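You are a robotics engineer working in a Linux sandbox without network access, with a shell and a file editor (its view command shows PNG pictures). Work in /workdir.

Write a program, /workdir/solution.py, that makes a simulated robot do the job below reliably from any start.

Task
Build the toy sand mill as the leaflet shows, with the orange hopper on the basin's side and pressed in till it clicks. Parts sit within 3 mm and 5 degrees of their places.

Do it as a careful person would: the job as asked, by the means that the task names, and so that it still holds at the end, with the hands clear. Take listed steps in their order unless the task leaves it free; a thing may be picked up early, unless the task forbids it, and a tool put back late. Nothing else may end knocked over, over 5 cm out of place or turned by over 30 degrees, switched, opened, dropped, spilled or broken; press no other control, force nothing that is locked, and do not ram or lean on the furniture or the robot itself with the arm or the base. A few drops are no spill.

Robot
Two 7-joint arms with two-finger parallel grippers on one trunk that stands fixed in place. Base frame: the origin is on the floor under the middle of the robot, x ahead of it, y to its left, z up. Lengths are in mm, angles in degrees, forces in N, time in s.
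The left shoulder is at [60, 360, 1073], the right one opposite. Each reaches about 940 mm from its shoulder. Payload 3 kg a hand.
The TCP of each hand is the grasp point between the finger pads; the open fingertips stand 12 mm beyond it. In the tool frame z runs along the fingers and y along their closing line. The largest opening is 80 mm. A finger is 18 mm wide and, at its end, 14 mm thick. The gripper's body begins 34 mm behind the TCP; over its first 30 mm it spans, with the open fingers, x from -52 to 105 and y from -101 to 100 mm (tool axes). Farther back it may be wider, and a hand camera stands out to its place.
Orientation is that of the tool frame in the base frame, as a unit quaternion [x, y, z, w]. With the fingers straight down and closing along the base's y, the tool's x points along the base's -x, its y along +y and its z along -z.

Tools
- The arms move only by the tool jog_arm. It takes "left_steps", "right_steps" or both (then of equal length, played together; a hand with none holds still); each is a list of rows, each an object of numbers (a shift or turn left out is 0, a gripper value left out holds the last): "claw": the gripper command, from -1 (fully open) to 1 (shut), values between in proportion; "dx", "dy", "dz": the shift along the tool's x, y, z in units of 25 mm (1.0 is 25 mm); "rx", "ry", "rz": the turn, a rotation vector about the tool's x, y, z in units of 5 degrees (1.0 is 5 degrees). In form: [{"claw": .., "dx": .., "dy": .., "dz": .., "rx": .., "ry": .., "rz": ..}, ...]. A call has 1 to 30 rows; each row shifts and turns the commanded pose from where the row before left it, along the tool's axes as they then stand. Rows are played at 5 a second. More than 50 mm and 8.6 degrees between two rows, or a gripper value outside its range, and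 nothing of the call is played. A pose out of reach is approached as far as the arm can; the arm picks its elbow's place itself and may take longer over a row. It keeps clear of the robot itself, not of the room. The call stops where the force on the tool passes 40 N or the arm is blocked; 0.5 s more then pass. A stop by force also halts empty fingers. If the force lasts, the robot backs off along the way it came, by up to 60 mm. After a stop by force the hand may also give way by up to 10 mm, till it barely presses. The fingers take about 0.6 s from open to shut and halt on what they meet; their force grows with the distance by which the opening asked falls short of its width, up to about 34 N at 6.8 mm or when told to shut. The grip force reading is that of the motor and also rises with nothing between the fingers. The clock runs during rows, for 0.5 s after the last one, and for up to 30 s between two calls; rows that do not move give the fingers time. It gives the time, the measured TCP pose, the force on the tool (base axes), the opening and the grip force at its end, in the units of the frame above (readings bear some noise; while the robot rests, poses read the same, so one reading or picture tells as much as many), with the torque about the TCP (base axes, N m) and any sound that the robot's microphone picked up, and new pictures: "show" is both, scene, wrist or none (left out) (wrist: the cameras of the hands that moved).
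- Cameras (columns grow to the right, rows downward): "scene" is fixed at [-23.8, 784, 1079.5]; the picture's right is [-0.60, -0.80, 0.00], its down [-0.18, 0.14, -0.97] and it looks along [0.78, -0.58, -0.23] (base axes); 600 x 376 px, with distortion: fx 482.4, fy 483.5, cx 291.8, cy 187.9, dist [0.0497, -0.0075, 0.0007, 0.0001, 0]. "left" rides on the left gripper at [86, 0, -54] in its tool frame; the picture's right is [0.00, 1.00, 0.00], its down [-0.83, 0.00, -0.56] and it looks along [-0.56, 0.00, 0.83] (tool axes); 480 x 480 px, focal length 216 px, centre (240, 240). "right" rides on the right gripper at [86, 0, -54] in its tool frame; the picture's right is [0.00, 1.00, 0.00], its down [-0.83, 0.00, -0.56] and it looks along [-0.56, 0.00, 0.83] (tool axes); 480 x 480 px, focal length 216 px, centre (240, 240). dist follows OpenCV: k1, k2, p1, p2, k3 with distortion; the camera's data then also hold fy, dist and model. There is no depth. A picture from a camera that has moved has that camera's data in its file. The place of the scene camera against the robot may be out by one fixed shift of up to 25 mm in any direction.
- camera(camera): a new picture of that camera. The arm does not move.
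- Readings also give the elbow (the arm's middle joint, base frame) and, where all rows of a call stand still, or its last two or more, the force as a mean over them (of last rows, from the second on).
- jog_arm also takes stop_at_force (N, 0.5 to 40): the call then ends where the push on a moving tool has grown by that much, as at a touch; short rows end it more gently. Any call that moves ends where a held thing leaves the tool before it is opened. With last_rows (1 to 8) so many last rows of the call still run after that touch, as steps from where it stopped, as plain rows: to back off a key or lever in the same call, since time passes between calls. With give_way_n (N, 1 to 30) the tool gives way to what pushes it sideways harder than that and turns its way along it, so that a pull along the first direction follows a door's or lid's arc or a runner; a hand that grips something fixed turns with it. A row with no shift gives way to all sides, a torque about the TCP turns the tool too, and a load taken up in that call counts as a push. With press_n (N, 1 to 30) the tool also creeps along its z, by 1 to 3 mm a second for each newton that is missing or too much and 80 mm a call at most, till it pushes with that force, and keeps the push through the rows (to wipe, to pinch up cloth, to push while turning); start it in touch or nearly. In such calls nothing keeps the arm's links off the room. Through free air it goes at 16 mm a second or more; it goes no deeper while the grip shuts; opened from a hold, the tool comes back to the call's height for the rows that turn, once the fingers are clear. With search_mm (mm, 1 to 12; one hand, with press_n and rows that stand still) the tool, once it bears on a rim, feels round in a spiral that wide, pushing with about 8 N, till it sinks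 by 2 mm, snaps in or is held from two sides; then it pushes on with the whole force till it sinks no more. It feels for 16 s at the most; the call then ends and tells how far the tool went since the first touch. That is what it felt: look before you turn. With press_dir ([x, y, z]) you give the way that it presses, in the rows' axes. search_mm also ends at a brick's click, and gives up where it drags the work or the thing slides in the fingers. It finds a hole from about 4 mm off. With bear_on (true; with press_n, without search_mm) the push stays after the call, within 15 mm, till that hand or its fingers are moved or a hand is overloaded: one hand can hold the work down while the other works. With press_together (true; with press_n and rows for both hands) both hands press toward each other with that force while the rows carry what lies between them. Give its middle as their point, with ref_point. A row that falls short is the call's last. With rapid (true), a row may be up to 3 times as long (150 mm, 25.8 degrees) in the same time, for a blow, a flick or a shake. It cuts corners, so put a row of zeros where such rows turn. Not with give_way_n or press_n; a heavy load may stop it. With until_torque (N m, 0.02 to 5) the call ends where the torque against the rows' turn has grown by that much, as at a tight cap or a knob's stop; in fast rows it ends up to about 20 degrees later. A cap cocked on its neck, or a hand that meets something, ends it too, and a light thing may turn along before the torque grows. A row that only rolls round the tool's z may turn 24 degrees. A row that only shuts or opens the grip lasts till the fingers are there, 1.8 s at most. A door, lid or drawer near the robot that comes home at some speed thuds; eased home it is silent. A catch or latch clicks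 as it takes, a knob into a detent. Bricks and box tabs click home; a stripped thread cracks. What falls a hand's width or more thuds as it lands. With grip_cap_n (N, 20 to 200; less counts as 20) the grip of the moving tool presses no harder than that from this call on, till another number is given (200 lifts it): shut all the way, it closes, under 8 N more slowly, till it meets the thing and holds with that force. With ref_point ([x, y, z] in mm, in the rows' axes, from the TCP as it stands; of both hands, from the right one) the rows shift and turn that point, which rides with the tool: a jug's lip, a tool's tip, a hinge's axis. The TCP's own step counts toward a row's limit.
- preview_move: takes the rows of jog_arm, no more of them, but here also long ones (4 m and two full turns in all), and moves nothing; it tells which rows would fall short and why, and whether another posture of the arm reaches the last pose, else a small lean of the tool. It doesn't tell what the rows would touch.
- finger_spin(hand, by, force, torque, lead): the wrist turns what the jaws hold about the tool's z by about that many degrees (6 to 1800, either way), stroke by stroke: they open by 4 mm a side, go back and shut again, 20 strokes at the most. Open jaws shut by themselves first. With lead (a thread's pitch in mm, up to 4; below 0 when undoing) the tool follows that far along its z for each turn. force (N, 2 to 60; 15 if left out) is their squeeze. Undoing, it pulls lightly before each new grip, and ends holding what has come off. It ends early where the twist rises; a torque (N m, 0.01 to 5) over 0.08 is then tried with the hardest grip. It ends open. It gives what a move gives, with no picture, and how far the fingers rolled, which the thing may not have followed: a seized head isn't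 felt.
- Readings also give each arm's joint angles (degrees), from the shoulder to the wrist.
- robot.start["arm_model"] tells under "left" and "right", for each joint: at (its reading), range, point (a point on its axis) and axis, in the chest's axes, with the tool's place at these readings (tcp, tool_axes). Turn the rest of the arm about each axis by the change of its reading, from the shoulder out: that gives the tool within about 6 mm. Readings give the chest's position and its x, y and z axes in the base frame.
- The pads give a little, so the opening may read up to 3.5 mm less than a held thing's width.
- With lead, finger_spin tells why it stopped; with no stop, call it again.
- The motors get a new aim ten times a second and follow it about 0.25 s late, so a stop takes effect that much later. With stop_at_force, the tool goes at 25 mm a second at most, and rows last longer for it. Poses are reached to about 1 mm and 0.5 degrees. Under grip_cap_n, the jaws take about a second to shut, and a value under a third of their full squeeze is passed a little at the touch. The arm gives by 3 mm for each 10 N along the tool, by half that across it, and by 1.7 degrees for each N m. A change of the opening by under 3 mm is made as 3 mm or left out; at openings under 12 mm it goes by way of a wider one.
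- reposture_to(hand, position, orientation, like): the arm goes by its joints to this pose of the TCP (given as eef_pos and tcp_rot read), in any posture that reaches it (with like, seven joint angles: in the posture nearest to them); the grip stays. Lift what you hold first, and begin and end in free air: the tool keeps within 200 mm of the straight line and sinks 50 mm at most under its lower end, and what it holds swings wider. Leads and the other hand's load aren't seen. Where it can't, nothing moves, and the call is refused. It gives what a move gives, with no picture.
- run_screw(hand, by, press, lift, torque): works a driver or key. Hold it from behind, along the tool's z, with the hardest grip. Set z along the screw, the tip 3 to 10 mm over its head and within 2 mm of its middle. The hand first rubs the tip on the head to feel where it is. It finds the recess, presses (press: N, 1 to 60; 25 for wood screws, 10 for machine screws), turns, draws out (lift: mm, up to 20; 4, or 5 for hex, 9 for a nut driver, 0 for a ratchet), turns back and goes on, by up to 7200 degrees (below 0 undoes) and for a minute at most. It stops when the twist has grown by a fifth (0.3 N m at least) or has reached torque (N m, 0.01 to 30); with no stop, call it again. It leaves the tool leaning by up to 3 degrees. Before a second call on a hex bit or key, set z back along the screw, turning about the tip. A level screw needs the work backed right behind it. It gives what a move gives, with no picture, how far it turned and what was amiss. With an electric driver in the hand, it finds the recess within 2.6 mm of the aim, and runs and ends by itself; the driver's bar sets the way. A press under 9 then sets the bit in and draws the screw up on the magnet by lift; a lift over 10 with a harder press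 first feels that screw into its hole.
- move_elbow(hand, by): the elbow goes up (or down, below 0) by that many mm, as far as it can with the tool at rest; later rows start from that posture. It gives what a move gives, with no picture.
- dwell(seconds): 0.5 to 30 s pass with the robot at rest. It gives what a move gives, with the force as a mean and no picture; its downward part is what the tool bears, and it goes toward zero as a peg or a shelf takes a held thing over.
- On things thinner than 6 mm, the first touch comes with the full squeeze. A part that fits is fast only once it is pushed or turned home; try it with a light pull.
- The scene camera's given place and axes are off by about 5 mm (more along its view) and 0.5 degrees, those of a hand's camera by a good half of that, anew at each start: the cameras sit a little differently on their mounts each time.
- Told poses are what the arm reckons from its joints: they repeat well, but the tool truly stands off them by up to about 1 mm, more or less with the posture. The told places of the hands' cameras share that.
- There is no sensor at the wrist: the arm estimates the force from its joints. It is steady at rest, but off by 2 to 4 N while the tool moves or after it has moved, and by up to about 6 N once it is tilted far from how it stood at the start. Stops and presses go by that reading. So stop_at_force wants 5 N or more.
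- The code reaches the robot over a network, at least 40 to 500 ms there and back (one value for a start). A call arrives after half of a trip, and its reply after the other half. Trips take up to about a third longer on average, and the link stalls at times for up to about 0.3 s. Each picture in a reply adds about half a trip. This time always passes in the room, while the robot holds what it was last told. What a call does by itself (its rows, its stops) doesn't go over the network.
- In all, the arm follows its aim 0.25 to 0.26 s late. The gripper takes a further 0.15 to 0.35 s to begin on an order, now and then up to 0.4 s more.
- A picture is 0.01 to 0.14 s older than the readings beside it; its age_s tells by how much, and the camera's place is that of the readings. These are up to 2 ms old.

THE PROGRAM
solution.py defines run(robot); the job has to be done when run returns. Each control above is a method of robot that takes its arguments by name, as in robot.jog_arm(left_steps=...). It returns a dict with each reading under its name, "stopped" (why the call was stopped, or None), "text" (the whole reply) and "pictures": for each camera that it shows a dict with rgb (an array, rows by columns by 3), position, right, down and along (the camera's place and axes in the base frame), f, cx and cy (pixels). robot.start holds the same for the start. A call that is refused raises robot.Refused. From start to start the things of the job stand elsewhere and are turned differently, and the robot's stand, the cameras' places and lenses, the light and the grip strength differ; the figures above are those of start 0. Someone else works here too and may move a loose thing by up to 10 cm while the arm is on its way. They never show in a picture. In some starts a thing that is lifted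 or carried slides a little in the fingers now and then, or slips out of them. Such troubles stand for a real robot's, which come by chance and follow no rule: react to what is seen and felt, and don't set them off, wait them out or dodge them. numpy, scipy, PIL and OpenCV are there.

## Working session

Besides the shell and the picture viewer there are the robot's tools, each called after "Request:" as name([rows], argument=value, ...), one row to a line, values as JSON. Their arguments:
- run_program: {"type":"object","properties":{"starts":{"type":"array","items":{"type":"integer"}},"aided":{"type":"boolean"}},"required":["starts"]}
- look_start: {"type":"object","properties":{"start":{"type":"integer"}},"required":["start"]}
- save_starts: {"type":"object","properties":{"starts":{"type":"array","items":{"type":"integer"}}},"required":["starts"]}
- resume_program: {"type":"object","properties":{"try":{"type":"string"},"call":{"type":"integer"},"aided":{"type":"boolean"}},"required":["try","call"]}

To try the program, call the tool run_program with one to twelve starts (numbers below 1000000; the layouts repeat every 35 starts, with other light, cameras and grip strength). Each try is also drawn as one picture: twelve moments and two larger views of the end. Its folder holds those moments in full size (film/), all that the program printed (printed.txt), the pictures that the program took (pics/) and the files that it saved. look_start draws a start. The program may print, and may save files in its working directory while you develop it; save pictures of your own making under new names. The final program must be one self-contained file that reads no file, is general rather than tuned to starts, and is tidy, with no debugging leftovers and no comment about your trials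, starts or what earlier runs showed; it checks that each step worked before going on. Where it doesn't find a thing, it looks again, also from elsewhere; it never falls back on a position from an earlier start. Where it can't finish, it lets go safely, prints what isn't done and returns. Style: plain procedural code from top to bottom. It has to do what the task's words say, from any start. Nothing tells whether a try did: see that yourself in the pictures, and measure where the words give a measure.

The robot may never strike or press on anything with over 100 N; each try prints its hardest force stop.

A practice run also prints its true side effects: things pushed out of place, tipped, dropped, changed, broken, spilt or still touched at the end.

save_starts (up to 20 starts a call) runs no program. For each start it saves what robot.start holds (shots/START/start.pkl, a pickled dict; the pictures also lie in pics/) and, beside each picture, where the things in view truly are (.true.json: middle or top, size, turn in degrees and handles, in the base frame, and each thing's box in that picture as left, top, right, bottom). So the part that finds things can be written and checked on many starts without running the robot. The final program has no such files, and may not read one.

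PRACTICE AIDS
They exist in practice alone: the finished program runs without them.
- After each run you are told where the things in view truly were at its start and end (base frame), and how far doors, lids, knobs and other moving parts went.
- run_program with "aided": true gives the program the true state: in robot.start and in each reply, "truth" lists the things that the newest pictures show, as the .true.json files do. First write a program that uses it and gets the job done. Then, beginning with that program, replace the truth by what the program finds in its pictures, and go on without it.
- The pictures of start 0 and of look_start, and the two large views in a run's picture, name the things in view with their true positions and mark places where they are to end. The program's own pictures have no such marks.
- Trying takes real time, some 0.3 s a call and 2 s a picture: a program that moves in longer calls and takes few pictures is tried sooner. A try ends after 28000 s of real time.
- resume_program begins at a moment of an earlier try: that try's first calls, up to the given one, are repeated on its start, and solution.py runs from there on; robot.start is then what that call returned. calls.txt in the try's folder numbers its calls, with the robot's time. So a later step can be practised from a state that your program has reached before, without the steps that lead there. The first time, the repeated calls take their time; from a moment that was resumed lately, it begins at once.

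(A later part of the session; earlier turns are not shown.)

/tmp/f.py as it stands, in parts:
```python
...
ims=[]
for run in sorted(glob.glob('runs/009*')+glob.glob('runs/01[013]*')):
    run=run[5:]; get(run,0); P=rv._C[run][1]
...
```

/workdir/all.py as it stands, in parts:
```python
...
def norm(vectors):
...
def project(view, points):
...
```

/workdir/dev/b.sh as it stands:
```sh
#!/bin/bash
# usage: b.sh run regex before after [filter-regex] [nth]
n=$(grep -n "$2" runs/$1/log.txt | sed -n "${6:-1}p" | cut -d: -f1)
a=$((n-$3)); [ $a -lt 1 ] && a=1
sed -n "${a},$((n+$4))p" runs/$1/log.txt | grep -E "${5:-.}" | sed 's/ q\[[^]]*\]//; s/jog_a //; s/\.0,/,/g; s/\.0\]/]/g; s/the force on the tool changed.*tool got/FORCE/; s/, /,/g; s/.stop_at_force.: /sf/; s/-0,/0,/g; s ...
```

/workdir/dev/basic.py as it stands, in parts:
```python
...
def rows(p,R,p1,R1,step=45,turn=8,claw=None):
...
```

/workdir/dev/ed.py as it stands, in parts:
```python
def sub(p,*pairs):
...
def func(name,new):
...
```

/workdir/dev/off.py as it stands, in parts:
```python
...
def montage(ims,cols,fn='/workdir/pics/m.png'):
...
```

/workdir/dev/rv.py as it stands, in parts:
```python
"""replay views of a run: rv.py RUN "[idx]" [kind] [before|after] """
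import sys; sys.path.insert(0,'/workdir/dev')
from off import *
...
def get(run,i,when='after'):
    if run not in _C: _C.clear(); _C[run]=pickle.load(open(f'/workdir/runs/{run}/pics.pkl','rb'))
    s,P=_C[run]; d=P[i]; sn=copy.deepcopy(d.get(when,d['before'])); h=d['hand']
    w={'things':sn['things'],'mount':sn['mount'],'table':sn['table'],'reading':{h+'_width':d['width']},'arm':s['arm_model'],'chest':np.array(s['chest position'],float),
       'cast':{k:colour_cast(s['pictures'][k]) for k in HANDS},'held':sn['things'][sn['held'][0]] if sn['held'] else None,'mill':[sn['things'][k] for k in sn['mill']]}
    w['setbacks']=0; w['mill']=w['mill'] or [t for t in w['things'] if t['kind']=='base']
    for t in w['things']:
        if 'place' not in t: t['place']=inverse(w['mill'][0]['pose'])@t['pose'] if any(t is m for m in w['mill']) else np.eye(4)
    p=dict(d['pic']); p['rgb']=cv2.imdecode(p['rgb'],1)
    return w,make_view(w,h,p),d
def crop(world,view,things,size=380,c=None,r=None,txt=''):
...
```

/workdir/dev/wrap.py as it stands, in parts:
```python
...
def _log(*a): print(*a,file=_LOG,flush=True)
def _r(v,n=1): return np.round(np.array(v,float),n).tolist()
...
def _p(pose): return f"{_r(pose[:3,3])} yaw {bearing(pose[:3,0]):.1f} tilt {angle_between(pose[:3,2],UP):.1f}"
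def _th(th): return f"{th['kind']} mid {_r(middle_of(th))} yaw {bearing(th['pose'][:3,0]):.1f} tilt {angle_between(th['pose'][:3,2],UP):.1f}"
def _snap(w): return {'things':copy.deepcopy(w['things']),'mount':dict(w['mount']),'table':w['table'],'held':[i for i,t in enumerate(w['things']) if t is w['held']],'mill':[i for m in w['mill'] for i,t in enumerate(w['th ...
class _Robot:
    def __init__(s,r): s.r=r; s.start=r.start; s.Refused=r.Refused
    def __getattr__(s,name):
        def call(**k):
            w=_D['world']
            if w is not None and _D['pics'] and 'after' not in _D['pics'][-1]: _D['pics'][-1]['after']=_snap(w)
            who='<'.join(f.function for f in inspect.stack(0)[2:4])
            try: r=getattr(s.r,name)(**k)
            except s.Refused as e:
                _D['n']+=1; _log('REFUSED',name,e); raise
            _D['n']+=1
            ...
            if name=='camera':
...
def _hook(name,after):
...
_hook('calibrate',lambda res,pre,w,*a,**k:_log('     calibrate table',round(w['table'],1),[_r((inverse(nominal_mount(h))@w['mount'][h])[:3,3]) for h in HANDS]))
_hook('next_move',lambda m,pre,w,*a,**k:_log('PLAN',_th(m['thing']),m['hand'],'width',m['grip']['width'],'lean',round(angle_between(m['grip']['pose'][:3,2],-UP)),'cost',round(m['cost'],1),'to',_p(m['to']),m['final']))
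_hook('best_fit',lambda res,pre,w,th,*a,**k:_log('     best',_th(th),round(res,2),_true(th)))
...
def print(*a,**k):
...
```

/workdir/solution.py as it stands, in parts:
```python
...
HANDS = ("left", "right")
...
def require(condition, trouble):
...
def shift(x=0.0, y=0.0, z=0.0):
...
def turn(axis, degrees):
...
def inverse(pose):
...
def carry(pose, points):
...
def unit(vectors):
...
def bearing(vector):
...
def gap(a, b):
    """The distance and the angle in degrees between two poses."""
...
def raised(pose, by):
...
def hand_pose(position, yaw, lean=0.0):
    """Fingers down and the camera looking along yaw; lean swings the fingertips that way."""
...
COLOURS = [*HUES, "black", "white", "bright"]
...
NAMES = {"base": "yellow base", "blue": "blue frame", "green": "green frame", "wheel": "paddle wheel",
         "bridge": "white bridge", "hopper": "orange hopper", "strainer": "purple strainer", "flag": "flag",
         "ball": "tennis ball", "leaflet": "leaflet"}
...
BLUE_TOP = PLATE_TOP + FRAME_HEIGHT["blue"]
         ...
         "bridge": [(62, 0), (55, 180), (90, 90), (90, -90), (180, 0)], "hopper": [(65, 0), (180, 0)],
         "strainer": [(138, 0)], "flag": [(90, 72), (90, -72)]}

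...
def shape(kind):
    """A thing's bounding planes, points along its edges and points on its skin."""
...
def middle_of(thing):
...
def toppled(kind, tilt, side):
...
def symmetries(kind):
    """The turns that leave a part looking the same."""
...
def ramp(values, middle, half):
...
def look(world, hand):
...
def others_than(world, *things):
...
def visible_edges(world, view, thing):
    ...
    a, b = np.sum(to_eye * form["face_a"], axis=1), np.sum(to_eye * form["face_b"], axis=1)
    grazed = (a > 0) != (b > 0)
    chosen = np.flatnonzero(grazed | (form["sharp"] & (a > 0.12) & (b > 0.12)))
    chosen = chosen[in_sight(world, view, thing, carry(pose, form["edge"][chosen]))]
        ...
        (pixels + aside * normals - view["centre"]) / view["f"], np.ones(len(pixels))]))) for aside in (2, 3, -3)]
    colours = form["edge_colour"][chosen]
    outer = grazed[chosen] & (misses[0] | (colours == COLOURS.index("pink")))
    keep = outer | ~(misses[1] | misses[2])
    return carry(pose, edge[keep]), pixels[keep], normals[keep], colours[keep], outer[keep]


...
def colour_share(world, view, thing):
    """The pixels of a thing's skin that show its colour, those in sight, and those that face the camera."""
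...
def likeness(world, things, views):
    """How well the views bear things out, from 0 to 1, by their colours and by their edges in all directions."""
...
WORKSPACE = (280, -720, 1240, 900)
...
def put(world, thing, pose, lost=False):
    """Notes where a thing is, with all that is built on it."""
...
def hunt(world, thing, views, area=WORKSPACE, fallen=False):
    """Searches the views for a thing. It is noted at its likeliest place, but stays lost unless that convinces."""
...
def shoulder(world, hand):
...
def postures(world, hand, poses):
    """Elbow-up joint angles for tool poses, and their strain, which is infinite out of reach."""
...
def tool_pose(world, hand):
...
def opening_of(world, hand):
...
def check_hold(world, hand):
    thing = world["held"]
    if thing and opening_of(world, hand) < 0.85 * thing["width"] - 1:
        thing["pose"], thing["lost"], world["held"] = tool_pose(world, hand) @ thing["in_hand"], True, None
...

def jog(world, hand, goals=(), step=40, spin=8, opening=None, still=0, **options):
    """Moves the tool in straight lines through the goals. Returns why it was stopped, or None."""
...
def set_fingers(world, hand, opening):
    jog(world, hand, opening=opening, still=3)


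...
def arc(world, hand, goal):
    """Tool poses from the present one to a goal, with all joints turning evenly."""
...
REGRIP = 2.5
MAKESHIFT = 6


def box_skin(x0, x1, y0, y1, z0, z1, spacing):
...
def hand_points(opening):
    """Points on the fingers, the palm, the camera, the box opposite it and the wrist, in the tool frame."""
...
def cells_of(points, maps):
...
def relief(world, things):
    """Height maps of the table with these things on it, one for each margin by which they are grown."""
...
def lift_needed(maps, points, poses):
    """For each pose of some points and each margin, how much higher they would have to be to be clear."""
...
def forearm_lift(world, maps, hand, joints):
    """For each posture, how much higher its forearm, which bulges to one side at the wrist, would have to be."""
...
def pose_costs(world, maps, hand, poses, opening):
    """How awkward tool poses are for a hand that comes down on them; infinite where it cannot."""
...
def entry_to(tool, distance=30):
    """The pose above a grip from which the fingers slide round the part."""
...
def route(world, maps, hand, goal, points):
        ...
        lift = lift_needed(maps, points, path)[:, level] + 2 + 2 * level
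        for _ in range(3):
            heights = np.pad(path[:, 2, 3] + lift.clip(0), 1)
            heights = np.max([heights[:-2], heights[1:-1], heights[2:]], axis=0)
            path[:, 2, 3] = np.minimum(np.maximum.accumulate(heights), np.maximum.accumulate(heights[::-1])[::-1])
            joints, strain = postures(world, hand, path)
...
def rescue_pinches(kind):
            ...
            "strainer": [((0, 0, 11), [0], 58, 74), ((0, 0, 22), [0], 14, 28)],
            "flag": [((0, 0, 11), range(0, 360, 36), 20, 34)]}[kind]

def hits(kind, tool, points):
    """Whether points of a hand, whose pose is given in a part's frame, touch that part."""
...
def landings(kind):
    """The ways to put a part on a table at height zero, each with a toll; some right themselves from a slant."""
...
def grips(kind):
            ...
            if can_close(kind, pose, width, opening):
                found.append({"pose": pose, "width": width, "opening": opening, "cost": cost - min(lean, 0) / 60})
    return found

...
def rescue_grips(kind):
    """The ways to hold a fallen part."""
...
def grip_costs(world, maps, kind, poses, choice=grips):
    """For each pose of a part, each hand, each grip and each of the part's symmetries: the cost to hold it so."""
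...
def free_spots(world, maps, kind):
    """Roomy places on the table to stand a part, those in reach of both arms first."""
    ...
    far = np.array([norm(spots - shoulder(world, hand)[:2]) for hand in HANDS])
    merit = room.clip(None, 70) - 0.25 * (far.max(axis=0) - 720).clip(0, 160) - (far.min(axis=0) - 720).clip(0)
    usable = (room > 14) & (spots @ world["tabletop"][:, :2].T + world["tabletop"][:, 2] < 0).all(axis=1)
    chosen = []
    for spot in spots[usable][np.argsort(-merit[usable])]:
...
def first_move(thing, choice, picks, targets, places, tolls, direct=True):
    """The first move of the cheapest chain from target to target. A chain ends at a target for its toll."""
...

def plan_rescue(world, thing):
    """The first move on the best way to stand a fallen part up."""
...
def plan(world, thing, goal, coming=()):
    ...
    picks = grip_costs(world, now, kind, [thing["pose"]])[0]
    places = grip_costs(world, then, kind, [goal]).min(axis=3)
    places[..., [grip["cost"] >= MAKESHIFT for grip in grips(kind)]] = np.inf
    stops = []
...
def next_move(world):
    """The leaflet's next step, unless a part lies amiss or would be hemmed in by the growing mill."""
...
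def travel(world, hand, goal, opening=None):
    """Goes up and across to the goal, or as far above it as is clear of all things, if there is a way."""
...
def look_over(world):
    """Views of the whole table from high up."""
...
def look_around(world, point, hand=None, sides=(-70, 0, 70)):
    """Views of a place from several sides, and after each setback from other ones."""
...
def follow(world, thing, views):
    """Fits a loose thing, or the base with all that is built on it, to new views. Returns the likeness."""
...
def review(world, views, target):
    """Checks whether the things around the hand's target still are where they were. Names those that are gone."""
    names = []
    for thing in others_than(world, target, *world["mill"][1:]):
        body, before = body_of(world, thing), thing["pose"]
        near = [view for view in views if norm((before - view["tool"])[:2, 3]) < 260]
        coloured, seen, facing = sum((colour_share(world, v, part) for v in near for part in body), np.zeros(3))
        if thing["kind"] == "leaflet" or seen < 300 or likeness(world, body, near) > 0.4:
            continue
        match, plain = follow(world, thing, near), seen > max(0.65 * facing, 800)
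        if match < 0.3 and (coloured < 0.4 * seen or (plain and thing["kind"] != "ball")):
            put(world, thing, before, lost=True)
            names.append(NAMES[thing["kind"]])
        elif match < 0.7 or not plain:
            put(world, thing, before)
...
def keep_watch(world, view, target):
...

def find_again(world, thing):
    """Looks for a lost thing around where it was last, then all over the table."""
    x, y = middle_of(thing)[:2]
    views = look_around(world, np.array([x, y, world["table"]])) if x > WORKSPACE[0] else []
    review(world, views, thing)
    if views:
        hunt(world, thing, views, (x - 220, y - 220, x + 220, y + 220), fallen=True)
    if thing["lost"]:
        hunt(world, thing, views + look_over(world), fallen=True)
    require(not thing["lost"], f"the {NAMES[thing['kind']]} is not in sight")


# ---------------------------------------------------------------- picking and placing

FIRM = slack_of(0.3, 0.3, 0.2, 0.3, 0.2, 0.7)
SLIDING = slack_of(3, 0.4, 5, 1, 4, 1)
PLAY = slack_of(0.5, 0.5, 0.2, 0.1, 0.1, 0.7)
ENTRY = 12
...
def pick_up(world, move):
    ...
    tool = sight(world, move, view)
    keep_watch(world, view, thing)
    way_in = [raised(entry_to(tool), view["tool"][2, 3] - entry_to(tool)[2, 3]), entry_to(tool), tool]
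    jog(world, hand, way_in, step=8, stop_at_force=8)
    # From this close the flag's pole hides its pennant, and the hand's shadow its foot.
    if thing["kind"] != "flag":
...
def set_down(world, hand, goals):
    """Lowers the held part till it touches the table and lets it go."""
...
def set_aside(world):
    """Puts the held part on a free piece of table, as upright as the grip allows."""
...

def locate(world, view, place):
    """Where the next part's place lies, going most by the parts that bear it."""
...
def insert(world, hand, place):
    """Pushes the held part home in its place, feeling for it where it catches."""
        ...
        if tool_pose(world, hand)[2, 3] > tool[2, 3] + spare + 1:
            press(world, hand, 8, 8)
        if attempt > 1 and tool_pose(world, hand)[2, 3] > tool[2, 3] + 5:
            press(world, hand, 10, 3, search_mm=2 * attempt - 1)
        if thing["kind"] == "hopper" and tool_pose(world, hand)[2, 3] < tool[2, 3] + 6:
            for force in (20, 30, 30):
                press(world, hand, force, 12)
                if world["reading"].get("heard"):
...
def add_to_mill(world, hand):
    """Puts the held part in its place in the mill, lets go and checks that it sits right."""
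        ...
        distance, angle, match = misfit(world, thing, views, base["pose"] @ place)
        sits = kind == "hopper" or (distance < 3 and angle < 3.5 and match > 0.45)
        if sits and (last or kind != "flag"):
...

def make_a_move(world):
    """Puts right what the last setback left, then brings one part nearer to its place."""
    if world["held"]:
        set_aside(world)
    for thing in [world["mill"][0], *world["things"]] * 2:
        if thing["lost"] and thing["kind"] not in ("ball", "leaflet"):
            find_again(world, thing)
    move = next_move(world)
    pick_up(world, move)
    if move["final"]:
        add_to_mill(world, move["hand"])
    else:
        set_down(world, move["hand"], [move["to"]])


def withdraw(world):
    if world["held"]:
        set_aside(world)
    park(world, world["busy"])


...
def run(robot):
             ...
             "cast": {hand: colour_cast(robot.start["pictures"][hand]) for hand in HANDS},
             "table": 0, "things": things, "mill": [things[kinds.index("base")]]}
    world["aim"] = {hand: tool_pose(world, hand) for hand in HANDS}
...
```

View /workdir/pics/m.png

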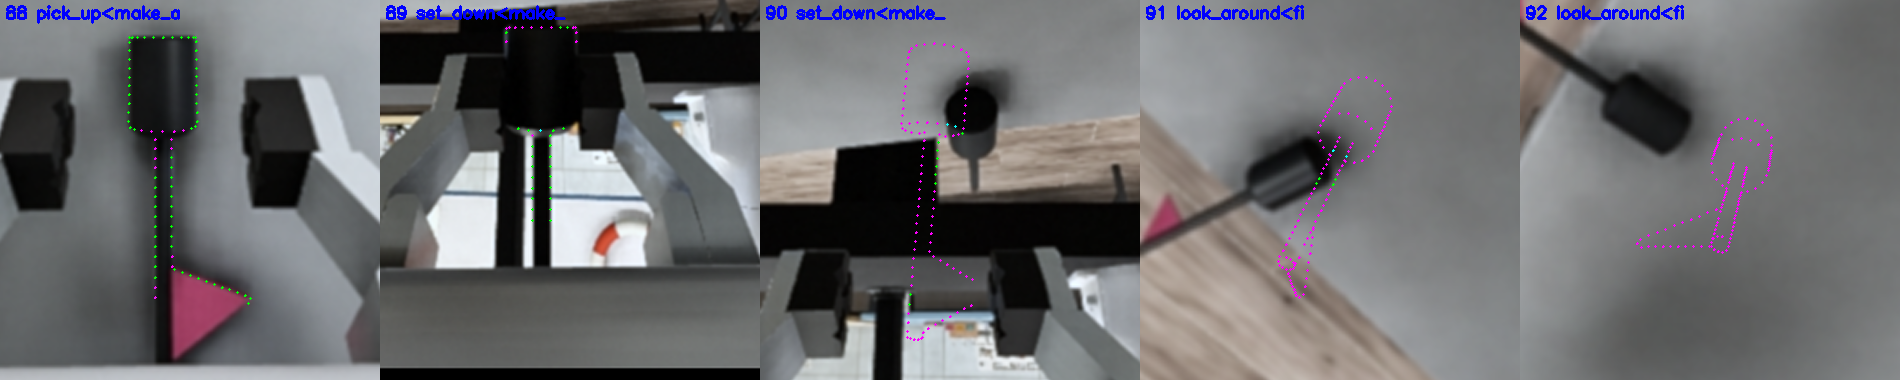

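```bash
cd /workdir && export OMP_NUM_THREADS=1 OPENBLAS_NUM_THREADS=1 && cat > /tmp/e4.py <<'EOF'
import sys; sys.path.insert(0,'/workdir/dev')
from ed import *
sub('20','''    grazed = (a > 0) != (b > 0)
''','''    pennant = form["edge_colour"] == COLOURS.index("pink")
    grazed = (a > 0.12 * pennant) != (b > 0.12 * pennant)
''','''    colours = form["edge_colour"][chosen]
    outer = grazed[chosen] & (misses[0] | (colours == COLOURS.index("pink")))
''','''    outer = grazed[chosen] & (misses[0] | pennant[chosen])
''','normals[keep], colours[keep], outer[keep]','normals[keep], form["edge_colour"][chosen[keep]], outer[keep]')
sub('10','"flag": [(90, 72), (90, -72)]}','"flag": [(90, side) for side in range(0, 360, 36)]}')
sub('40','if thing and opening_of(world, hand) < 0.85 * thing["width"] - 1:','if thing and (opening_of(world, hand) < 0.85 * thing["width"] - 1 or world["reading"][hand + "_finger_force"] < 8):')
sub('40','''    jog(world, hand, opening=opening, still=3)
''','''    for _ in range(3):
        if not jog(world, hand, opening=opening, still=3):
            break
''')
sub('50','range(0, 360, 36), 20, 34)','range(0, 360, 36), 20, 62)',
'''                found.append({"pose": pose, "width": width, "opening": opening, "cost": cost - min(lean, 0) / 60})
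''','''                poor_view = max(-lean, 0) / 60 + 2 * (kind == "bridge" and lean > 15)
                found.append({"pose": pose, "width": width, "opening": opening, "cost": cost + poor_view})
''',
'''    merit = room.clip(None, 70) - 0.25 * (far.max(axis=0) - 720).clip(0, 160) - (far.min(axis=0) - 720).clip(0)
    usable = (room > 14) & (spots @ world["tabletop"][:, :2].T + world["tabletop"][:, 2] < 0).all(axis=1)
''','''    inland = -(spots @ world["tabletop"][:, :2].T + world["tabletop"][:, 2]).max(axis=1)
    merit = (room.clip(None, 70) + 0.3 * inland.clip(None, 80)
             - 0.25 * (far.max(axis=0) - 720).clip(0, 160) - (far.min(axis=0) - 720).clip(0))
    usable = (room > 14) & (inland > 0)
''')
func('plan_rescue','''
def rescue_costs(world, maps, kind, poses):
    """The grip costs for poses of a part that lie alike, ruling out grips where it would catch on the hand."""
    costs = grip_costs(world, maps, kind, poses, rescue_grips)
    for g, twin in np.argwhere(np.isfinite(costs).any(axis=(0, 1))):
        grip, pose = rescue_grips(kind)[g], poses[0] @ symmetries(kind)[twin]
        if any(hits(kind, inverse(pose) @ entry_to(pose @ grip["pose"], height), hand_points(grip["opening"]))
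               for height in range(4, 60, 5)):
            costs[..., g, twin] = np.inf
    return costs


def plan_rescue(world, thing):
    """The first move on the best way to stand a fallen part up."""
    kind, maps = thing["kind"], relief(world, others_than(world, thing))
    picks = rescue_costs(world, maps, kind, [thing["pose"]])[0]
    spots = [shift(*spot, world["table"]) @ turn("z", yaw)
             for spot in free_spots(world, maps, kind)[:4] for yaw in range(0, 360, 45)]
    if not spots or np.isinf(picks).all():
        return {"cost": np.inf}
    targets = [spots @ rest for rest, _ in landings(kind)]
    places = np.vstack([rescue_costs(world, maps, kind, poses).min(axis=3) for poses in targets])
    tolls = np.repeat([toll for _, toll in landings(kind)], len(spots))
    return first_move(thing, rescue_grips, picks, np.vstack(targets), places, tolls)
''')
sub('60','''        if thing["kind"] == "leaflet" or seen < 300 or likeness(world, body, near) > 0.4:
            continue
''','''        doubted = any(gap(before, pose)[0] < 6 for pose in world["doubts"])
        if thing["kind"] == "leaflet" or doubted or seen < 300 or likeness(world, body, near) > 0.4:
            continue
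''','''            put(world, thing, before, lost=True)
''','''            put(world, thing, before, lost=True)
            world["doubts"].append(before)
''','''    """Checks whether the things around the hand's target still are where they were. Names those that are gone."""
''','''    """Checks whether the things around the hand's target still are where they were. Names those that are gone.

    Glare can hide a thing, so one that has turned up again where it was missed is not doubted twice.
    """
''','''"table": 0, "things": things,''','''"table": 0, "doubts": [], "things": things,''',
'''    keep_watch(world, view, thing)
    seat, match = locate(world, view, place)
    if match < 0.3:
''','''    if place[2, 3] < BLUE_TOP:
        keep_watch(world, view, thing)
    seat, match = locate(world, view, place)
    if match < 0.3 and sum(colour_share(world, view, part)[1] for part in world["mill"]) > 2000:
''')
EOF
python3 /tmp/e4.py; sed -i "s/runs\/01\[013\]/runs\/01[0134]/" /tmp/f.py; sed -i "s/w\['setbacks'\]=0;/w['setbacks']=0; w['doubts']=[];/" dev/rv.py; python3 /tmp/f.py | awk '{printf "%s/%s ", $4,$5}'; echo; cat src/*.py dev/wrap.py > solution.py; python3 -c "import solution"
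```

```text
0.7/0.65 -0.3/0.88 -0.8/0.93 0.1/0.84 -0.7/0.86 0.1/0.94 -0.5/0.81 -0.1/0.95 0.3/0.92 0.2/0.67 -0.2/0.68 1.5/0.64 -0.5/0.93 -0.4/0.92 0.4/0.8 0.3/0.67 0.1/0.95 0.1/0.66 0.4/0.9 3.1/0.59 
```

Request:
run_program(starts=[12,15,17,18,19], aided=true)

```text
start 12: the program ran to its end; ended at 639 s after 329 calls; force stops 0; side effects: none; picture: runs/015_start12/film.png
truly, at the start (base frame, mm): yellow mill base middle [624.0, 189.0, 750.0], turned 117.0 degrees; blue side frame middle [494.0, 58.0, 773.0], turned -126.0 degrees; blue side frame middle [475.0, 152.0, 773.0], turned 4.0 degrees; red paddle wheel middle [671.0, 523.0, 771.0], turned -58.0 degrees; green side frame middle [680.0, 34.0, 785.0], turned -164.0 degrees; green side frame middle [665.0, -186.0, 785.0], turned -36.0 degrees; red paddle wheel middle [764.0, -56.0, 771.0], turned 17.0 degrees; white bridge middle [523.0, 337.0, 764.0], turned 94.0 degrees; purple strainer middle [589.0, -270.0, 755.0], turned -74.0 degrees; pink flag middle [496.0, 455.0, 781.0], turned -116.0 degrees; orange hopper middle [802.0, 106.0, 765.0], turned -145.0 degrees; tennis ball middle [860.0, -190.0, 775.0], turned 75.0 degrees; black trinket dish middle [860.0, -190.0, 748.0], turned -105.0 degrees
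truly, at the end (base frame, mm): yellow mill base middle [622.0, 189.0, 750.0], turned 116.0 degrees; blue side frame middle [610.0, 148.0, 787.0], turned -65.0 degrees; blue side frame middle [662.0, 173.0, 787.0], turned -64.0 degrees; red paddle wheel middle [637.0, 161.0, 803.0], turned 116.0 degrees; green side frame middle [610.0, 149.0, 859.0], turned 115.0 degrees; green side frame middle [663.0, 174.0, 859.0], turned -64.0 degrees; red paddle wheel middle [636.0, 162.0, 887.0], turned 116.0 degrees; white bridge middle [638.0, 159.0, 922.0], turned 115.0 degrees; purple strainer middle [627.0, 182.0, 996.0], turned -88.0 degrees; pink flag middle [647.0, 138.0, 980.0], turned 114.0 degrees; orange hopper middle [627.0, 181.0, 962.0], turned 154.0 degrees
Setback: the orange hopper slipped out of the fingers
Setback: the flag slid in the fingers

start 15: the program ran to its end; ended at 723 s after 358 calls; force stops 0; side effects: none; picture: runs/015_start15/film.png
truly, at the start (base frame, mm): yellow mill base middle [775.0, -295.0, 749.0], turned 172.0 degrees; blue side frame middle [711.0, -115.0, 772.0], turned 145.0 degrees; blue side frame middle [775.0, 316.0, 772.0], turned -43.0 degrees; red paddle wheel middle [629.0, 158.0, 770.0], turned 97.0 degrees; green side frame middle [598.0, -188.0, 784.0], turned -175.0 degrees; green side frame middle [738.0, -180.0, 784.0], turned -37.0 degrees; red paddle wheel middle [597.0, -112.0, 770.0], turned -92.0 degrees; white bridge middle [697.0, 12.0, 762.0], turned 76.0 degrees; purple strainer middle [683.0, -397.0, 753.0], turned -109.0 degrees; pink flag middle [839.0, 101.0, 779.0], turned 117.0 degrees; orange hopper middle [846.0, -176.0, 763.0], turned -39.0 degrees
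truly, at the end (base frame, mm): yellow mill base middle [774.0, -295.0, 749.0], turned 172.0 degrees; blue side frame middle [802.0, -328.0, 786.0], turned 172.0 degrees; blue side frame middle [810.0, -270.0, 786.0], turned 172.0 degrees; red paddle wheel middle [806.0, -299.0, 802.0], turned 172.0 degrees; green side frame middle [802.0, -328.0, 858.0], turned 172.0 degrees; green side frame middle [811.0, -270.0, 858.0], turned -8.0 degrees; red paddle wheel middle [807.0, -300.0, 886.0], turned 172.0 degrees; white bridge middle [809.0, -299.0, 920.0], turned 172.0 degrees; purple strainer middle [784.0, -296.0, 994.0], turned -110.0 degrees; pink flag middle [832.0, -302.0, 978.0], turned 171.0 degrees; orange hopper middle [785.0, -295.0, 960.0], turned -32.0 degrees
Setback: the paddle wheel slipped out of the fingers
Setback: the purple strainer slid in the fingers

start 17: the program ran to its end; ended at 1196 s after 519 calls; force stops 0; side effects: none; picture: runs/015_start17/film.png
truly, at the start (base frame, mm): yellow mill base middle [680.0, -75.0, 743.0], turned -106.0 degrees; blue side frame middle [587.0, 193.0, 766.0], turned 84.0 degrees; blue side frame middle [787.0, -94.0, 766.0], turned 15.0 degrees; red paddle wheel middle [512.0, 47.0, 764.0], turned 60.0 degrees; green side frame middle [570.0, -359.0, 778.0], turned -119.0 degrees; green side frame middle [774.0, -246.0, 778.0], turned -41.0 degrees; red paddle wheel middle [454.0, -385.0, 764.0], turned -110.0 degrees; white bridge middle [804.0, 233.0, 756.0], turned -65.0 degrees; purple strainer middle [682.0, -253.0, 747.0], turned 142.0 degrees; pink flag middle [801.0, 97.0, 773.0], turned 94.0 degrees; orange hopper middle [507.0, -134.0, 757.0], turned 63.0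 degrees; tennis ball middle [780.0, -455.0, 767.0], turned 61.0 degrees; black trinket dish middle [780.0, -455.0, 740.0], turned -119.0 degrees
truly, at the end (base frame, mm): yellow mill base middle [679.0, -75.0, 743.0], turned -106.0 degrees; blue side frame middle [716.0, -53.0, 780.0], turned 74.0 degrees; blue side frame middle [660.0, -37.0, 780.0], turned -106.0 degrees; red paddle wheel middle [689.0, -44.0, 796.0], turned 74.0 degrees; green side frame middle [716.0, -53.0, 852.0], turned -106.0 degrees; green side frame middle [661.0, -36.0, 852.0], turned 74.0 degrees; red paddle wheel middle [688.0, -45.0, 880.0], turned -106.0 degrees; white bridge middle [833.0, 1.0, 756.0], turned 92.0 degrees; purple strainer middle [682.0, -253.0, 747.0], turned 142.0 degrees; pink flag middle [880.0, 9.0, 749.0], turned 174.0 degrees; orange hopper middle [507.0, -134.0, 757.0], turned 63.0 degrees
Setback: the green frame slipped out of the fingers
Setback: the white bridge slipped out of the fingers
Setback: the flag is not in sight
Setback: the flag is not in sight
Setback: the flag is not in sight
Setback: the flag is not in sight
Setback: the flag is not in sight
Setback: the flag is not in sight
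Setback: the flag is not in sight
Setback: the flag is not in sight
Setback: the flag is not in sight
Not done: the white bridge is not in its place.
Not done: the orange hopper is not in its place.
Not done: the purple strainer is not in its place.
Not done: the flag is not in its place.

start 18: the program ran to its end; ended at 590 s after 284 calls; force stops 0; side effects: none; picture: runs/015_start18/film.png
truly, at the start (base frame, mm): yellow mill base middle [664.0, 77.0, 747.0], turned 42.0 degrees; blue side frame middle [630.0, 220.0, 770.0], turned -126.0 degrees; blue side frame middle [551.0, 285.0, 770.0], turned 21.0 degrees; red paddle wheel middle [705.0, 430.0, 768.0], turned -14.0 degrees; green side frame middle [807.0, -67.0, 782.0], turned 87.0 degrees; green side frame middle [589.0, -227.0, 782.0], turned 16.0 degrees; red paddle wheel middle [635.0, -95.0, 768.0], turned 122.0 degrees; white bridge middle [847.0, 251.0, 761.0], turned 18.0 degrees; purple strainer middle [505.0, 27.0, 752.0], turned 59.0 degrees; pink flag middle [873.0, 452.0, 778.0], turned 88.0 degrees; orange hopper middle [506.0, -204.0, 762.0], turned 167.0 degrees; tennis ball middle [880.0, -273.0, 772.0], turned 91.0 degrees
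truly, at the end (base frame, mm): yellow mill base middle [664.0, 78.0, 747.0], turned 43.0 degrees; blue side frame middle [621.0, 78.0, 784.0], turned -137.0 degrees; blue side frame middle [661.0, 35.0, 784.0], turned 43.0 degrees; red paddle wheel middle [642.0, 57.0, 800.0], turned 43.0 degrees; green side frame middle [622.0, 77.0, 856.0], turned -137.0 degrees; green side frame middle [661.0, 35.0, 856.0], turned 43.0 degrees; red paddle wheel middle [641.0, 56.0, 884.0], turned 43.0 degrees; white bridge middle [639.0, 54.0, 919.0], turned 42.0 degrees; purple strainer middle [658.0, 71.0, 993.0], turned 63.0 degrees; pink flag middle [622.0, 38.0, 977.0], turned 46.0 degrees; orange hopper middle [658.0, 71.0, 959.0], turned 168.0 degrees

start 19: the program ran to its end; ended at 545 s after 302 calls; force stops 0; side effects: none; picture: runs/015_start19/film.png
truly, at the start (base frame, mm): yellow mill base middle [580.0, -97.0, 755.0], turned 161.0 degrees; blue side frame middle [668.0, 30.0, 778.0], turned -152.0 degrees; blue side frame middle [719.0, 113.0, 778.0], turned 93.0 degrees; red paddle wheel middle [719.0, 403.0, 777.0], turned -21.0 degrees; green side frame middle [789.0, -187.0, 790.0], turned -96.0 degrees; green side frame middle [537.0, -206.0, 790.0], turned 144.0 degrees; red paddle wheel middle [536.0, -320.0, 777.0], turned 94.0 degrees; white bridge middle [839.0, 151.0, 769.0], turned 123.0 degrees; purple strainer middle [686.0, -312.0, 760.0], turned -116.0 degrees; pink flag middle [680.0, 179.0, 786.0], turned -89.0 degrees; orange hopper middle [808.0, 24.0, 770.0], turned 102.0 degrees; tennis ball middle [789.0, -383.0, 780.0], turned 88.0 degrees
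truly, at the end (base frame, mm): yellow mill base middle [581.0, -95.0, 755.0], turned 161.0 degrees; blue side frame middle [601.0, -133.0, 792.0], turned -20.0 degrees; blue side frame middle [621.0, -78.0, 792.0], turned 161.0 degrees; red paddle wheel middle [611.0, -105.0, 808.0], turned 160.0 degrees; green side frame middle [620.0, -78.0, 864.0], turned -19.0 degrees; green side frame middle [601.0, -133.0, 864.0], turned 161.0 degrees; red paddle wheel middle [611.0, -105.0, 892.0], turned 161.0 degrees; white bridge middle [614.0, -107.0, 927.0], turned 161.0 degrees; purple strainer middle [590.0, -99.0, 1001.0], turned -121.0 degrees; pink flag middle [635.0, -114.0, 985.0], turned 162.0 degrees; orange hopper middle [590.0, -99.0, 967.0], turned 102.0 degrees
```

```bash
cd /workdir && export OMP_NUM_THREADS=1 OPENBLAS_NUM_THREADS=1 && bash dev/b.sh 015_start17 "bridge slipped" 4 60 "hunt|PIC|PLAN|bring|PRINT" | cut -c1-170; for r in 015_start12 015_start15 015_start17; do grep -A22 "slipped" runs/$r/log.txt | grep -m1 hunt | cut -c1-170;  grep "left the tool" runs/$r/log.txt | cut -c1-70; done; grep "flag" runs/015_start18/log.txt | tail -7 | cut -c1-190; python3 dev/rv.py 015_start17 "[69,70,71,72]"
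```

```text
208 l travel<bring_over  t409.9 p[804.9,229.9,789] F[0.7,0.6,-0.7] w74.2 g28.5  
209 l travel<bring_over  t412.0 p[793,164,885.3] F[-0.5,0.7,0.3] w50.0 g0.0 stopped in row 8 (left hand): the held thing left the tool; the commanded pose is now the meas
PRINT Setback: the white bridge slipped out of the fingers
212 PIC 51 left look_around<find_again
215 PIC 52 left look_around<find_again
219 PIC 53 left look_around<find_again
     hunt bridge mid [833,1.1,755.3] yaw 92.0 tilt 179.9 0.84 | true [833,1,756] yaw 92.0 tilt 180 z [730,782]
225 PIC 54 left look_around<find_again
228 PIC 55 left look_around<find_again
232 PIC 56 left look_around<find_again
     hunt flag mid [801.1,97.2,772.5] yaw 93.0 tilt 0.0 0 | true [880,9,749] yaw 174.0 tilt 90 z [730,767]
239 PIC 57 right look_over<find_again
243 PIC 58 right look_over<find_again
249 PIC 59 left look_over<find_again
253 PIC 60 left look_over<find_again
     hunt flag mid [570.5,727.3,773.1] yaw 180.0 tilt 134.1 0.43 | true [880,9,749] yaw 174.0 tilt 90 z [730,767]
PRINT Setback: the flag is not in sight
258 PIC 61 left look_around<find_again
262 PIC 62 left look_around<find_again
265 PIC 63 left look_around<find_again
     hunt hopper mid [797.9, 98.6, 765.6] yaw 1.5 tilt 0.4 0.87 | true [797.0, 98.0, 765.0] yaw -143.0 tilt 0 z [738.0, 792.0]
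180 jog_a l travel<bring_over  t344.6 p[792.4, 92.3, 870.2] F[0.6, 0.8
     hunt wheel mid [804.6, -299.6, 802.3] yaw 172.0 tilt 3.9 0.85 | true [805.0, -298.0, 802.0] yaw 172.0 tilt 56 z [752.0, 852.0]
     hunt green mid [570.2, -353.1, 777.6] yaw -122.8 tilt 0.1 0.96 | true [570.0, -353.0, 778.0] yaw -123.0 tilt 0 z [730.0, 825.0]
209 jog_a l travel<bring_over  t412.0 p[793.0, 164.0, 885.3] F[-0.5, 0
PLAN flag mid [874.5, 452.4, 778.1] yaw 86.9 tilt 0.0 left width 5 lean 15 cost 3.7 to [616.7, 33.5, 934.6] yaw 42.4 tilt 0.1 True
     fit follow sight 1 flag mid [873.5, 452.9, 778.1] yaw 87.7 tilt 0.0 moved [-1.1, 0.5, -0.1] [-0.0, 0.0, 0.8] like 0.93 | true [873.0, 452.0, 778.0] yaw 88.0 tilt 0 z [735.0, 821.0]
     held flag mid [623.3, 39.5, 1096.7] yaw 42.5 tilt 0.3 in hand [13.2, 0.1, 49.5] like 0.81 | true [622.0, 39.0, 1096.0] yaw 46.0 tilt 0 z [1053.0, 1139.0]
     held flag mid [622.8, 38.3, 994.1] yaw 42.5 tilt 0.3 in hand [13.2, 0.1, 49.5] like 0.68 | true [622.0, 39.0, 994.0] yaw 46.0 tilt 0 z [951.0, 1037.0]
     held flag mid [622.7, 38.1, 977.7] yaw 42.3 tilt 0.2 in hand [13.2, 0.1, 49.5] like 0.69 | true [622.0, 38.0, 977.0] yaw 46.0 tilt 0 z [934.0, 1020.0]
     best flag mid [621.1, 38.1, 978.2] yaw 45.8 tilt 0.5 0.92 | true [622.0, 38.0, 977.0] yaw 46.0 tilt 0 z [934.0, 1020.0]
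     best flag mid [622.0, 38.2, 977.5] yaw 45.4 tilt 0.1 0.91 | true [622.0, 38.0, 977.0] yaw 46.0 tilt 0 z [934.0, 1020.0]
```

```bash
cd /workdir && export OMP_NUM_THREADS=1 OPENBLAS_NUM_THREADS=1 && python3 - <<'EOF'
import sys; sys.path.insert(0,'/workdir/dev')
from rv import *
ims=[]
for i in (51,52,53,54,55,56,57,58,59,60):
    w,v,d=get('015_start17',i); p=np.array([[865,9,749.]]); c=project(v,p)[0]; r=80*v['f']/norm(v['camera'][:3,3]-p[0])
    ims.append(crop(w,v,[],360,c,r,str(i)))
montage(ims,5)
EOF
bash dev/b.sh 015_start15 "wheel slipped" 12 30 "hunt|PLAN|bring|PRINT|insert|held" | cut -c1-200
```

```text
121 r travel<bring_over  t266.9 p[627.9,156.1,814.8] F[0.7,0.2,-0.2] w32.8 g27.8  
122 r travel<bring_over  t272.4 p[760.7,-73.6,884.2] F[0.25,0.15,-0.4] w27.0 g27.8  
123 r travel<bring_over  t277.1 p[804.9,-300.4,916.3] F[0.78,-0.75,-0.23] w27.0 g27.7  
124 PIC 26 right line_up<insert
     held wheel mid [804.3,-300,902.1] yaw -7.7 tilt 1.2 in hand [-0.3,0.6,14.4] like 0.76 | true [805,-299,901] yaw 172.0 tilt 1 z [867,936]
125 r line_up<insert {sf7} t282.5 p[805.4,-300.2,833.8] F[-0.5,-0.2,0.3] w26.6 g27.5  
PRINT Setback: the paddle wheel slipped out of the fingers
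     hunt wheel mid [804.6,-299.6,802.3] yaw 172.0 tilt 3.9 0.85 | true [805,-298,802] yaw 172.0 tilt 56 z [752,852]
PLAN wheel mid [804.6,-299.6,802.3] yaw 172.0 tilt 3.9 right width 40 lean 0 cost 1.9 to [804.5,-299.7,802] yaw 171.7 tilt 0.0 True
147 r travel<bring_over  t318.3 p[806.5,-299.7,929.1] F[-0.3,1.3,-0.5] w39.2 g28.0  
148 r travel<bring_over  t319.8 p[804.3,-298.9,929.7] F[-0.12,-0.16,-1.13] w39.2 g28.1  
149 PIC 32 right line_up<insert
     held wheel mid [804.3,-300,898.1] yaw -8.0 tilt 0.1 in hand [0.8,0,31.5] like 0.87 | true [805,-299,897] yaw 173.0 tilt 60 z [848,947]
```

View /workdir/pics/m.png

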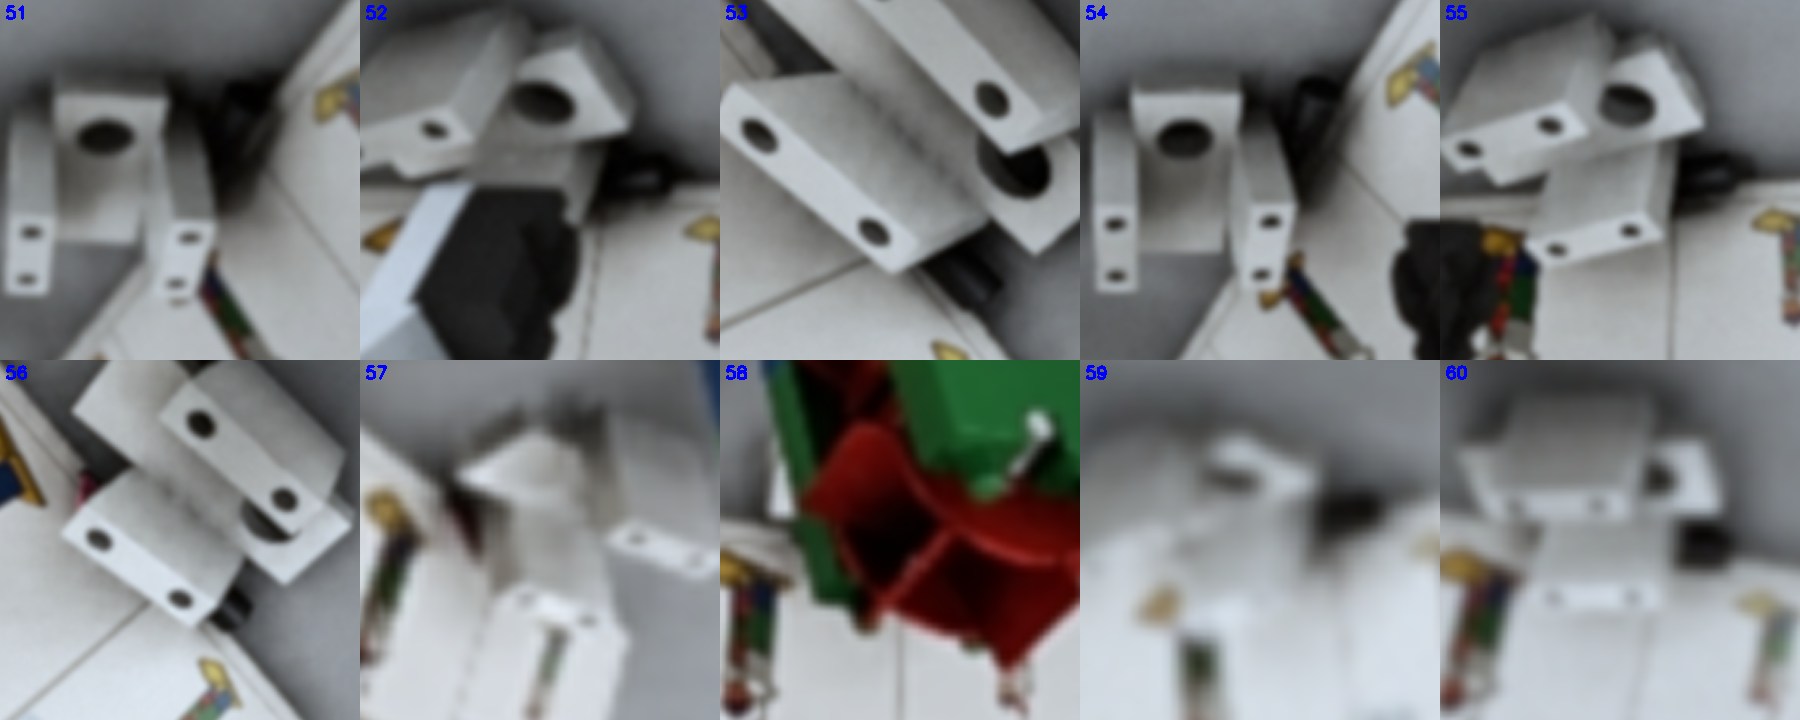

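```bash
cd /workdir && export OMP_NUM_THREADS=1 OPENBLAS_NUM_THREADS=1 && cp -r src /tmp/src_015 && cat > /tmp/e5.py <<'EOF'
import sys; sys.path.insert(0,'/workdir/dev')
from ed import *
sub('40','''    thing = world["held"]
    if thing and (opening_of(world, hand) < 0.85 * thing["width"] - 1 or world["reading"][hand + "_finger_force"] < 8):''',
'''    thing, squeeze = world["held"], world["reading"][hand + "_finger_force"]
    if thing and (opening_of(world, hand) < 0.5 * thing["width"] - 1 or squeeze < 8):''')
func('route','''
def inland(world, places):
    """How far places lie inside the piece of table on which the things stood at first."""
    return -(places[:, :2] @ world["tabletop"][:, :2].T + world["tabletop"][:, 2]).max(axis=1)


def exposure(world, maps, path):
    """A path's length, counting more where the held part would be over other things or off the table."""
    poses, form = path @ world["held"]["in_hand"], shape(world["held"]["kind"])
    middles = np.array([carry(pose, form["middle"]) for pose in poses])
    over = [maps[(*cells_of(carry(pose, form["cloud"]), maps), -1)].max() > world["table"] + 2 for pose in poses]
    return norm(np.gradient(middles[:, :2], axis=0)) @ (0.5 + ramp(-inland(world, middles), 0, 40) * 3 + over)


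def route(world, maps, hand, goal, points):
    """Tool poses across the table, high enough to be clear, from above the tool to above the goal."""
    direct, base = arc(world, hand, goal), shoulder(world, hand)
    bow = np.sin(np.linspace(0, np.pi, len(direct))).clip(0) ** 0.5
    courses = [np.array([shift(*(share * pull * unit((base - pose[:3, 3])[:2]))) @ pose
                         for share, pose in zip(bow, direct)])
               for pull in (0, 40, 90, 160, 240, -40, -90) if abs(pull) < 15 * len(direct)]
    if world["held"]:
        courses.sort(key=lambda course: exposure(world, maps, course))
    for level, course in itertools.product((4, 2, 1, 0), courses):
        path = course.copy()
        lift = lift_needed(maps, points, path)[:, level] + 2 + 2 * level
        for _ in range(3):
            heights = np.pad(path[:, 2, 3] + lift.clip(0), 1)
            heights = np.max([heights[:-2], heights[1:-1], heights[2:]], axis=0)
            path[:, 2, 3] = np.minimum(np.maximum.accumulate(heights), np.maximum.accumulate(heights[::-1])[::-1])
            joints, strain = postures(world, hand, path)
            lift = 1.5 * (forearm_lift(world, maps, hand, joints) + 10 + 5 * level) + 5
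            if not np.isfinite(strain[1:]).all():
                break
            if lift.max() <= 5:
                return list(path)
    return None
''')
sub('50','''    inland = -(spots @ world["tabletop"][:, :2].T + world["tabletop"][:, 2]).max(axis=1)
    merit = (room.clip(None, 70) + 0.3 * inland.clip(None, 80)''','''    merit = (room.clip(None, 70) + 0.3 * inland(world, spots).clip(None, 80)''','(room > 14) & (inland > 0)','(room > 14) & (inland(world, spots) > 0)',
'MAKESHIFT = 6\n','MAKESHIFT = 6\nDRAG = 25\n',
'''    if not spots or np.isinf(picks).all():
        return {"cost": np.inf}
''','''    if not spots or np.isinf(picks).all():
        return plan_drag(world, thing, maps)
''',
'''    places = grip_costs(world, then, kind, [goal]).min(axis=3)
''','''    if np.isinf(picks).all() and not coming:
        return plan_drag(world, thing, now)
    places = grip_costs(world, then, kind, [goal]).min(axis=3)
''',
'def rescue_costs(','''def plan_drag(world, thing, maps):
    """A move that puts the fingertips on a part that they cannot get round, and draws it toward the open."""
    form = shape(thing["kind"])
    skin = carry(thing["pose"], form["skin"])
    top = skin[np.argmax(skin[:, 2] - 0.2 * norm((skin - skin.mean(axis=0))[:, :2]))]
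    tools = np.array([hand_pose(top, yaw, lean) @ shift(-7 * np.sign(lean), 0, -12)
                      for yaw in range(0, 360, 15) for lean in range(-60, 61, 15)])
    spots = np.array(free_spots(world, maps, thing["kind"]))
    moves = [{"cost": np.inf}]
    for way in (50 * unit(spot - top[:2]) for spot in spots):
        poses = [shift(*(share * way)) @ thing["pose"] for share in (0.25, 0.5, 0.75, 1)]
        blocked = lift_needed(maps, form["cloud"], poses) > 5
        for hand in HANDS * (not blocked[:, 0].any()):
            costs = sum(pose_costs(world, maps, hand, shift(*(share * way)) @ tools, 0) for share in (0, 0.5, 1)) / 3
            moves.append({"cost": DRAG + costs.min() + blocked.sum(), "thing": thing, "hand": hand, "grip": None,
                          "tool": tools[costs.argmin()], "way": shift(*way)})
    return min(moves, key=lambda move: move["cost"])


def rescue_costs(''')
sub('50','''    spots = np.array(free_spots(world, maps, thing["kind"]))
    moves''','    moves','for spot in spots):\n        poses','for spot in free_spots(world, maps, thing["kind"])):\n        poses')
func('find_again','''
def find_again(world, thing):
    """Looks for a lost thing around where it was last, then all over the table, then at its likeliest place."""
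    last, views = thing["pose"], []
    for everywhere in (False, True, False):
        x, y = middle_of(thing)[:2]
        if everywhere:
            hunt(world, thing, views + look_over(world), fallen=True)
        elif x > WORKSPACE[0]:
            views = look_around(world, np.array([x, y, world["table"]]))
            require(views, f"there is no way to look for the {NAMES[thing['kind']]}")
            review(world, views, thing)
            hunt(world, thing, views, (x - 220, y - 220, x + 220, y + 220), fallen=True)
        if not thing["lost"]:
            return
    put(world, thing, last, lost=True)
''')
func('press','''
def press(world, hand, force, goals=(), **options):
    jog(world, hand, goals, press_n=force, press_dir=(-world["aim"][hand][2, :3]).tolist(), **options)
''')
sub('60','press(world, hand, 8, 8)','press(world, hand, 8, still=8)','press(world, hand, 10, 3, search','press(world, hand, 10, still=3, search','press(world, hand, force, 12)','press(world, hand, force, still=12)','angle < 3.5','angle < 3',
'def locate(world','''def drag(world, move):
    thing, hand, before = move["thing"], move["hand"], move["thing"]["pose"]
    require(travel(world, hand, raised(move["tool"], 30), 0), f"there is no way to the {NAMES[thing['kind']]}")
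    thing["lost"] = follow(world, thing, [look(world, hand)]) < 0.3 or gap(before, thing["pose"])[0] > 6
    require(not thing["lost"], f"the {NAMES[thing['kind']]} left its place")
    jog(world, hand, [raised(move["tool"], -6)], step=3, stop_at_force=5)
    if gap(move["tool"], tool_pose(world, hand))[0] < 12:
        press(world, hand, 6, [move["way"] @ world["aim"][hand]], step=3)
    thing["lost"] = True
    jog(world, hand, [raised(world["aim"][hand], 55)], step=8)


def locate(world''')
func('make_a_move','''
def make_a_move(world):
    """Puts right what the last setback left, then brings one part nearer to its place."""
    if world["held"]:
        set_aside(world)
    parts = [thing for thing in world["things"] if thing["kind"] not in ("ball", "leaflet")]
    while any(thing["lost"] for thing in parts):
        parts.sort(key=lambda thing: (thing["lost"], thing["kind"] == "base"))
        find_again(world, parts.pop())
        require(not world["mill"][0]["lost"], "the mill is not in sight")
    move = next_move(world)
    if not move["grip"]:
        drag(world, move)
        return
    pick_up(world, move)
    if move["final"]:
        add_to_mill(world, move["hand"])
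    else:
        set_down(world, move["hand"], [move["to"]])
''')
sub('/workdir/dev/wrap.py',"_hook('next_move',lambda m,pre,w,*a,**k:_log(","_hook('next_move',lambda m,pre,w,*a,**k:_log('PLAN drag',_th(m['thing']),m['hand'],_p(m['tool']),_r(m['way'][:2,3])) if not m['grip'] else _log(",
"            try: r=getattr(s.r,name)(**k)\n","""            try: r=_drop(s.r,w,k) if name=='jog_arm' and w and w['held'] and who.startswith('travel') else getattr(s.r,name)(**k)
""","class _Robot:","""_DROP=0.0; _KINDS=None; _SEED=0
def _drop(robot,w,k):
    key=[a for a in k if a.endswith('steps')][0]; rows=k[key]; th=w['held']
    rng=_D.setdefault('rng',np.random.default_rng(int(abs(robot.start['left_eef_pos'][0]*10))+_SEED))
    if not _DROP or th.get('dropped') or (_KINDS and th['kind'] not in _KINDS) or rng.random()>_DROP*len(rows): return robot.jog_arm(**k)
    th['dropped']=True; n=1+rng.integers(len(rows)); _D['n']+=2
    robot.jog_arm(**{key:rows[:n]}); robot.jog_arm(**{key:[{'claw':max(-1,1-(th['width']+22)/40)}]*4})
    r=dict(robot.jog_arm(**{key:[{'claw':1}]*3})); r['stopped']='DROP'
    return r
class _Robot:""")
EOF
python3 /tmp/e5.py; cat > dev/mk.sh <<'EOF'
#!/bin/bash
# mk.sh [drop rate per row] [kinds] [seed]
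cd /workdir; cat src/*.py dev/wrap.py | sed "s/^_DROP=0.0; _KINDS=None; _SEED=0/_DROP=${1:-0}; _KINDS=${2:-None}; _SEED=${3:-0}/" > solution.py; python3 -c "import solution"
EOF
sed -i "s/w\['setbacks'\]=0/w['setbacks']=0; w['held']=None/" dev/t_plan.py
bash dev/mk.sh 0.012; cat > /tmp/d.py <<'EOF'
import sys; sys.path.insert(0,'/workdir/dev')
from rv import *
w,v,d=get('015_start17',56); w['tabletop']=ConvexHull([t['pose'][:2,3] for t in get('015_start17',8)[0]['things']]).equations
m=next_move(w); print(m['thing']['kind'],m['cost'],m['grip'] and m['grip']['width'])
w['things']=[t for t in w['things'] if t['kind']!='bridge']
f=[t for t in w['things'] if t['kind']=='flag'][0]; p=turn('z',-106)@toppled('flag',90,-72); f['pose']=shift(*([880,9]-carry(p,shape('flag')['middle'])[:2]),w['table'])@p; f['lost']=False
print(bearing(f['pose'][:3,0])); m=plan_rescue(w,f); print({k:v for k,v in m.items() if k!='thing'})
EOF
python3 /tmp/d.py
```

```text
bridge 34.27901799626317 None
164.00000000000003
{'cost': inf}
```

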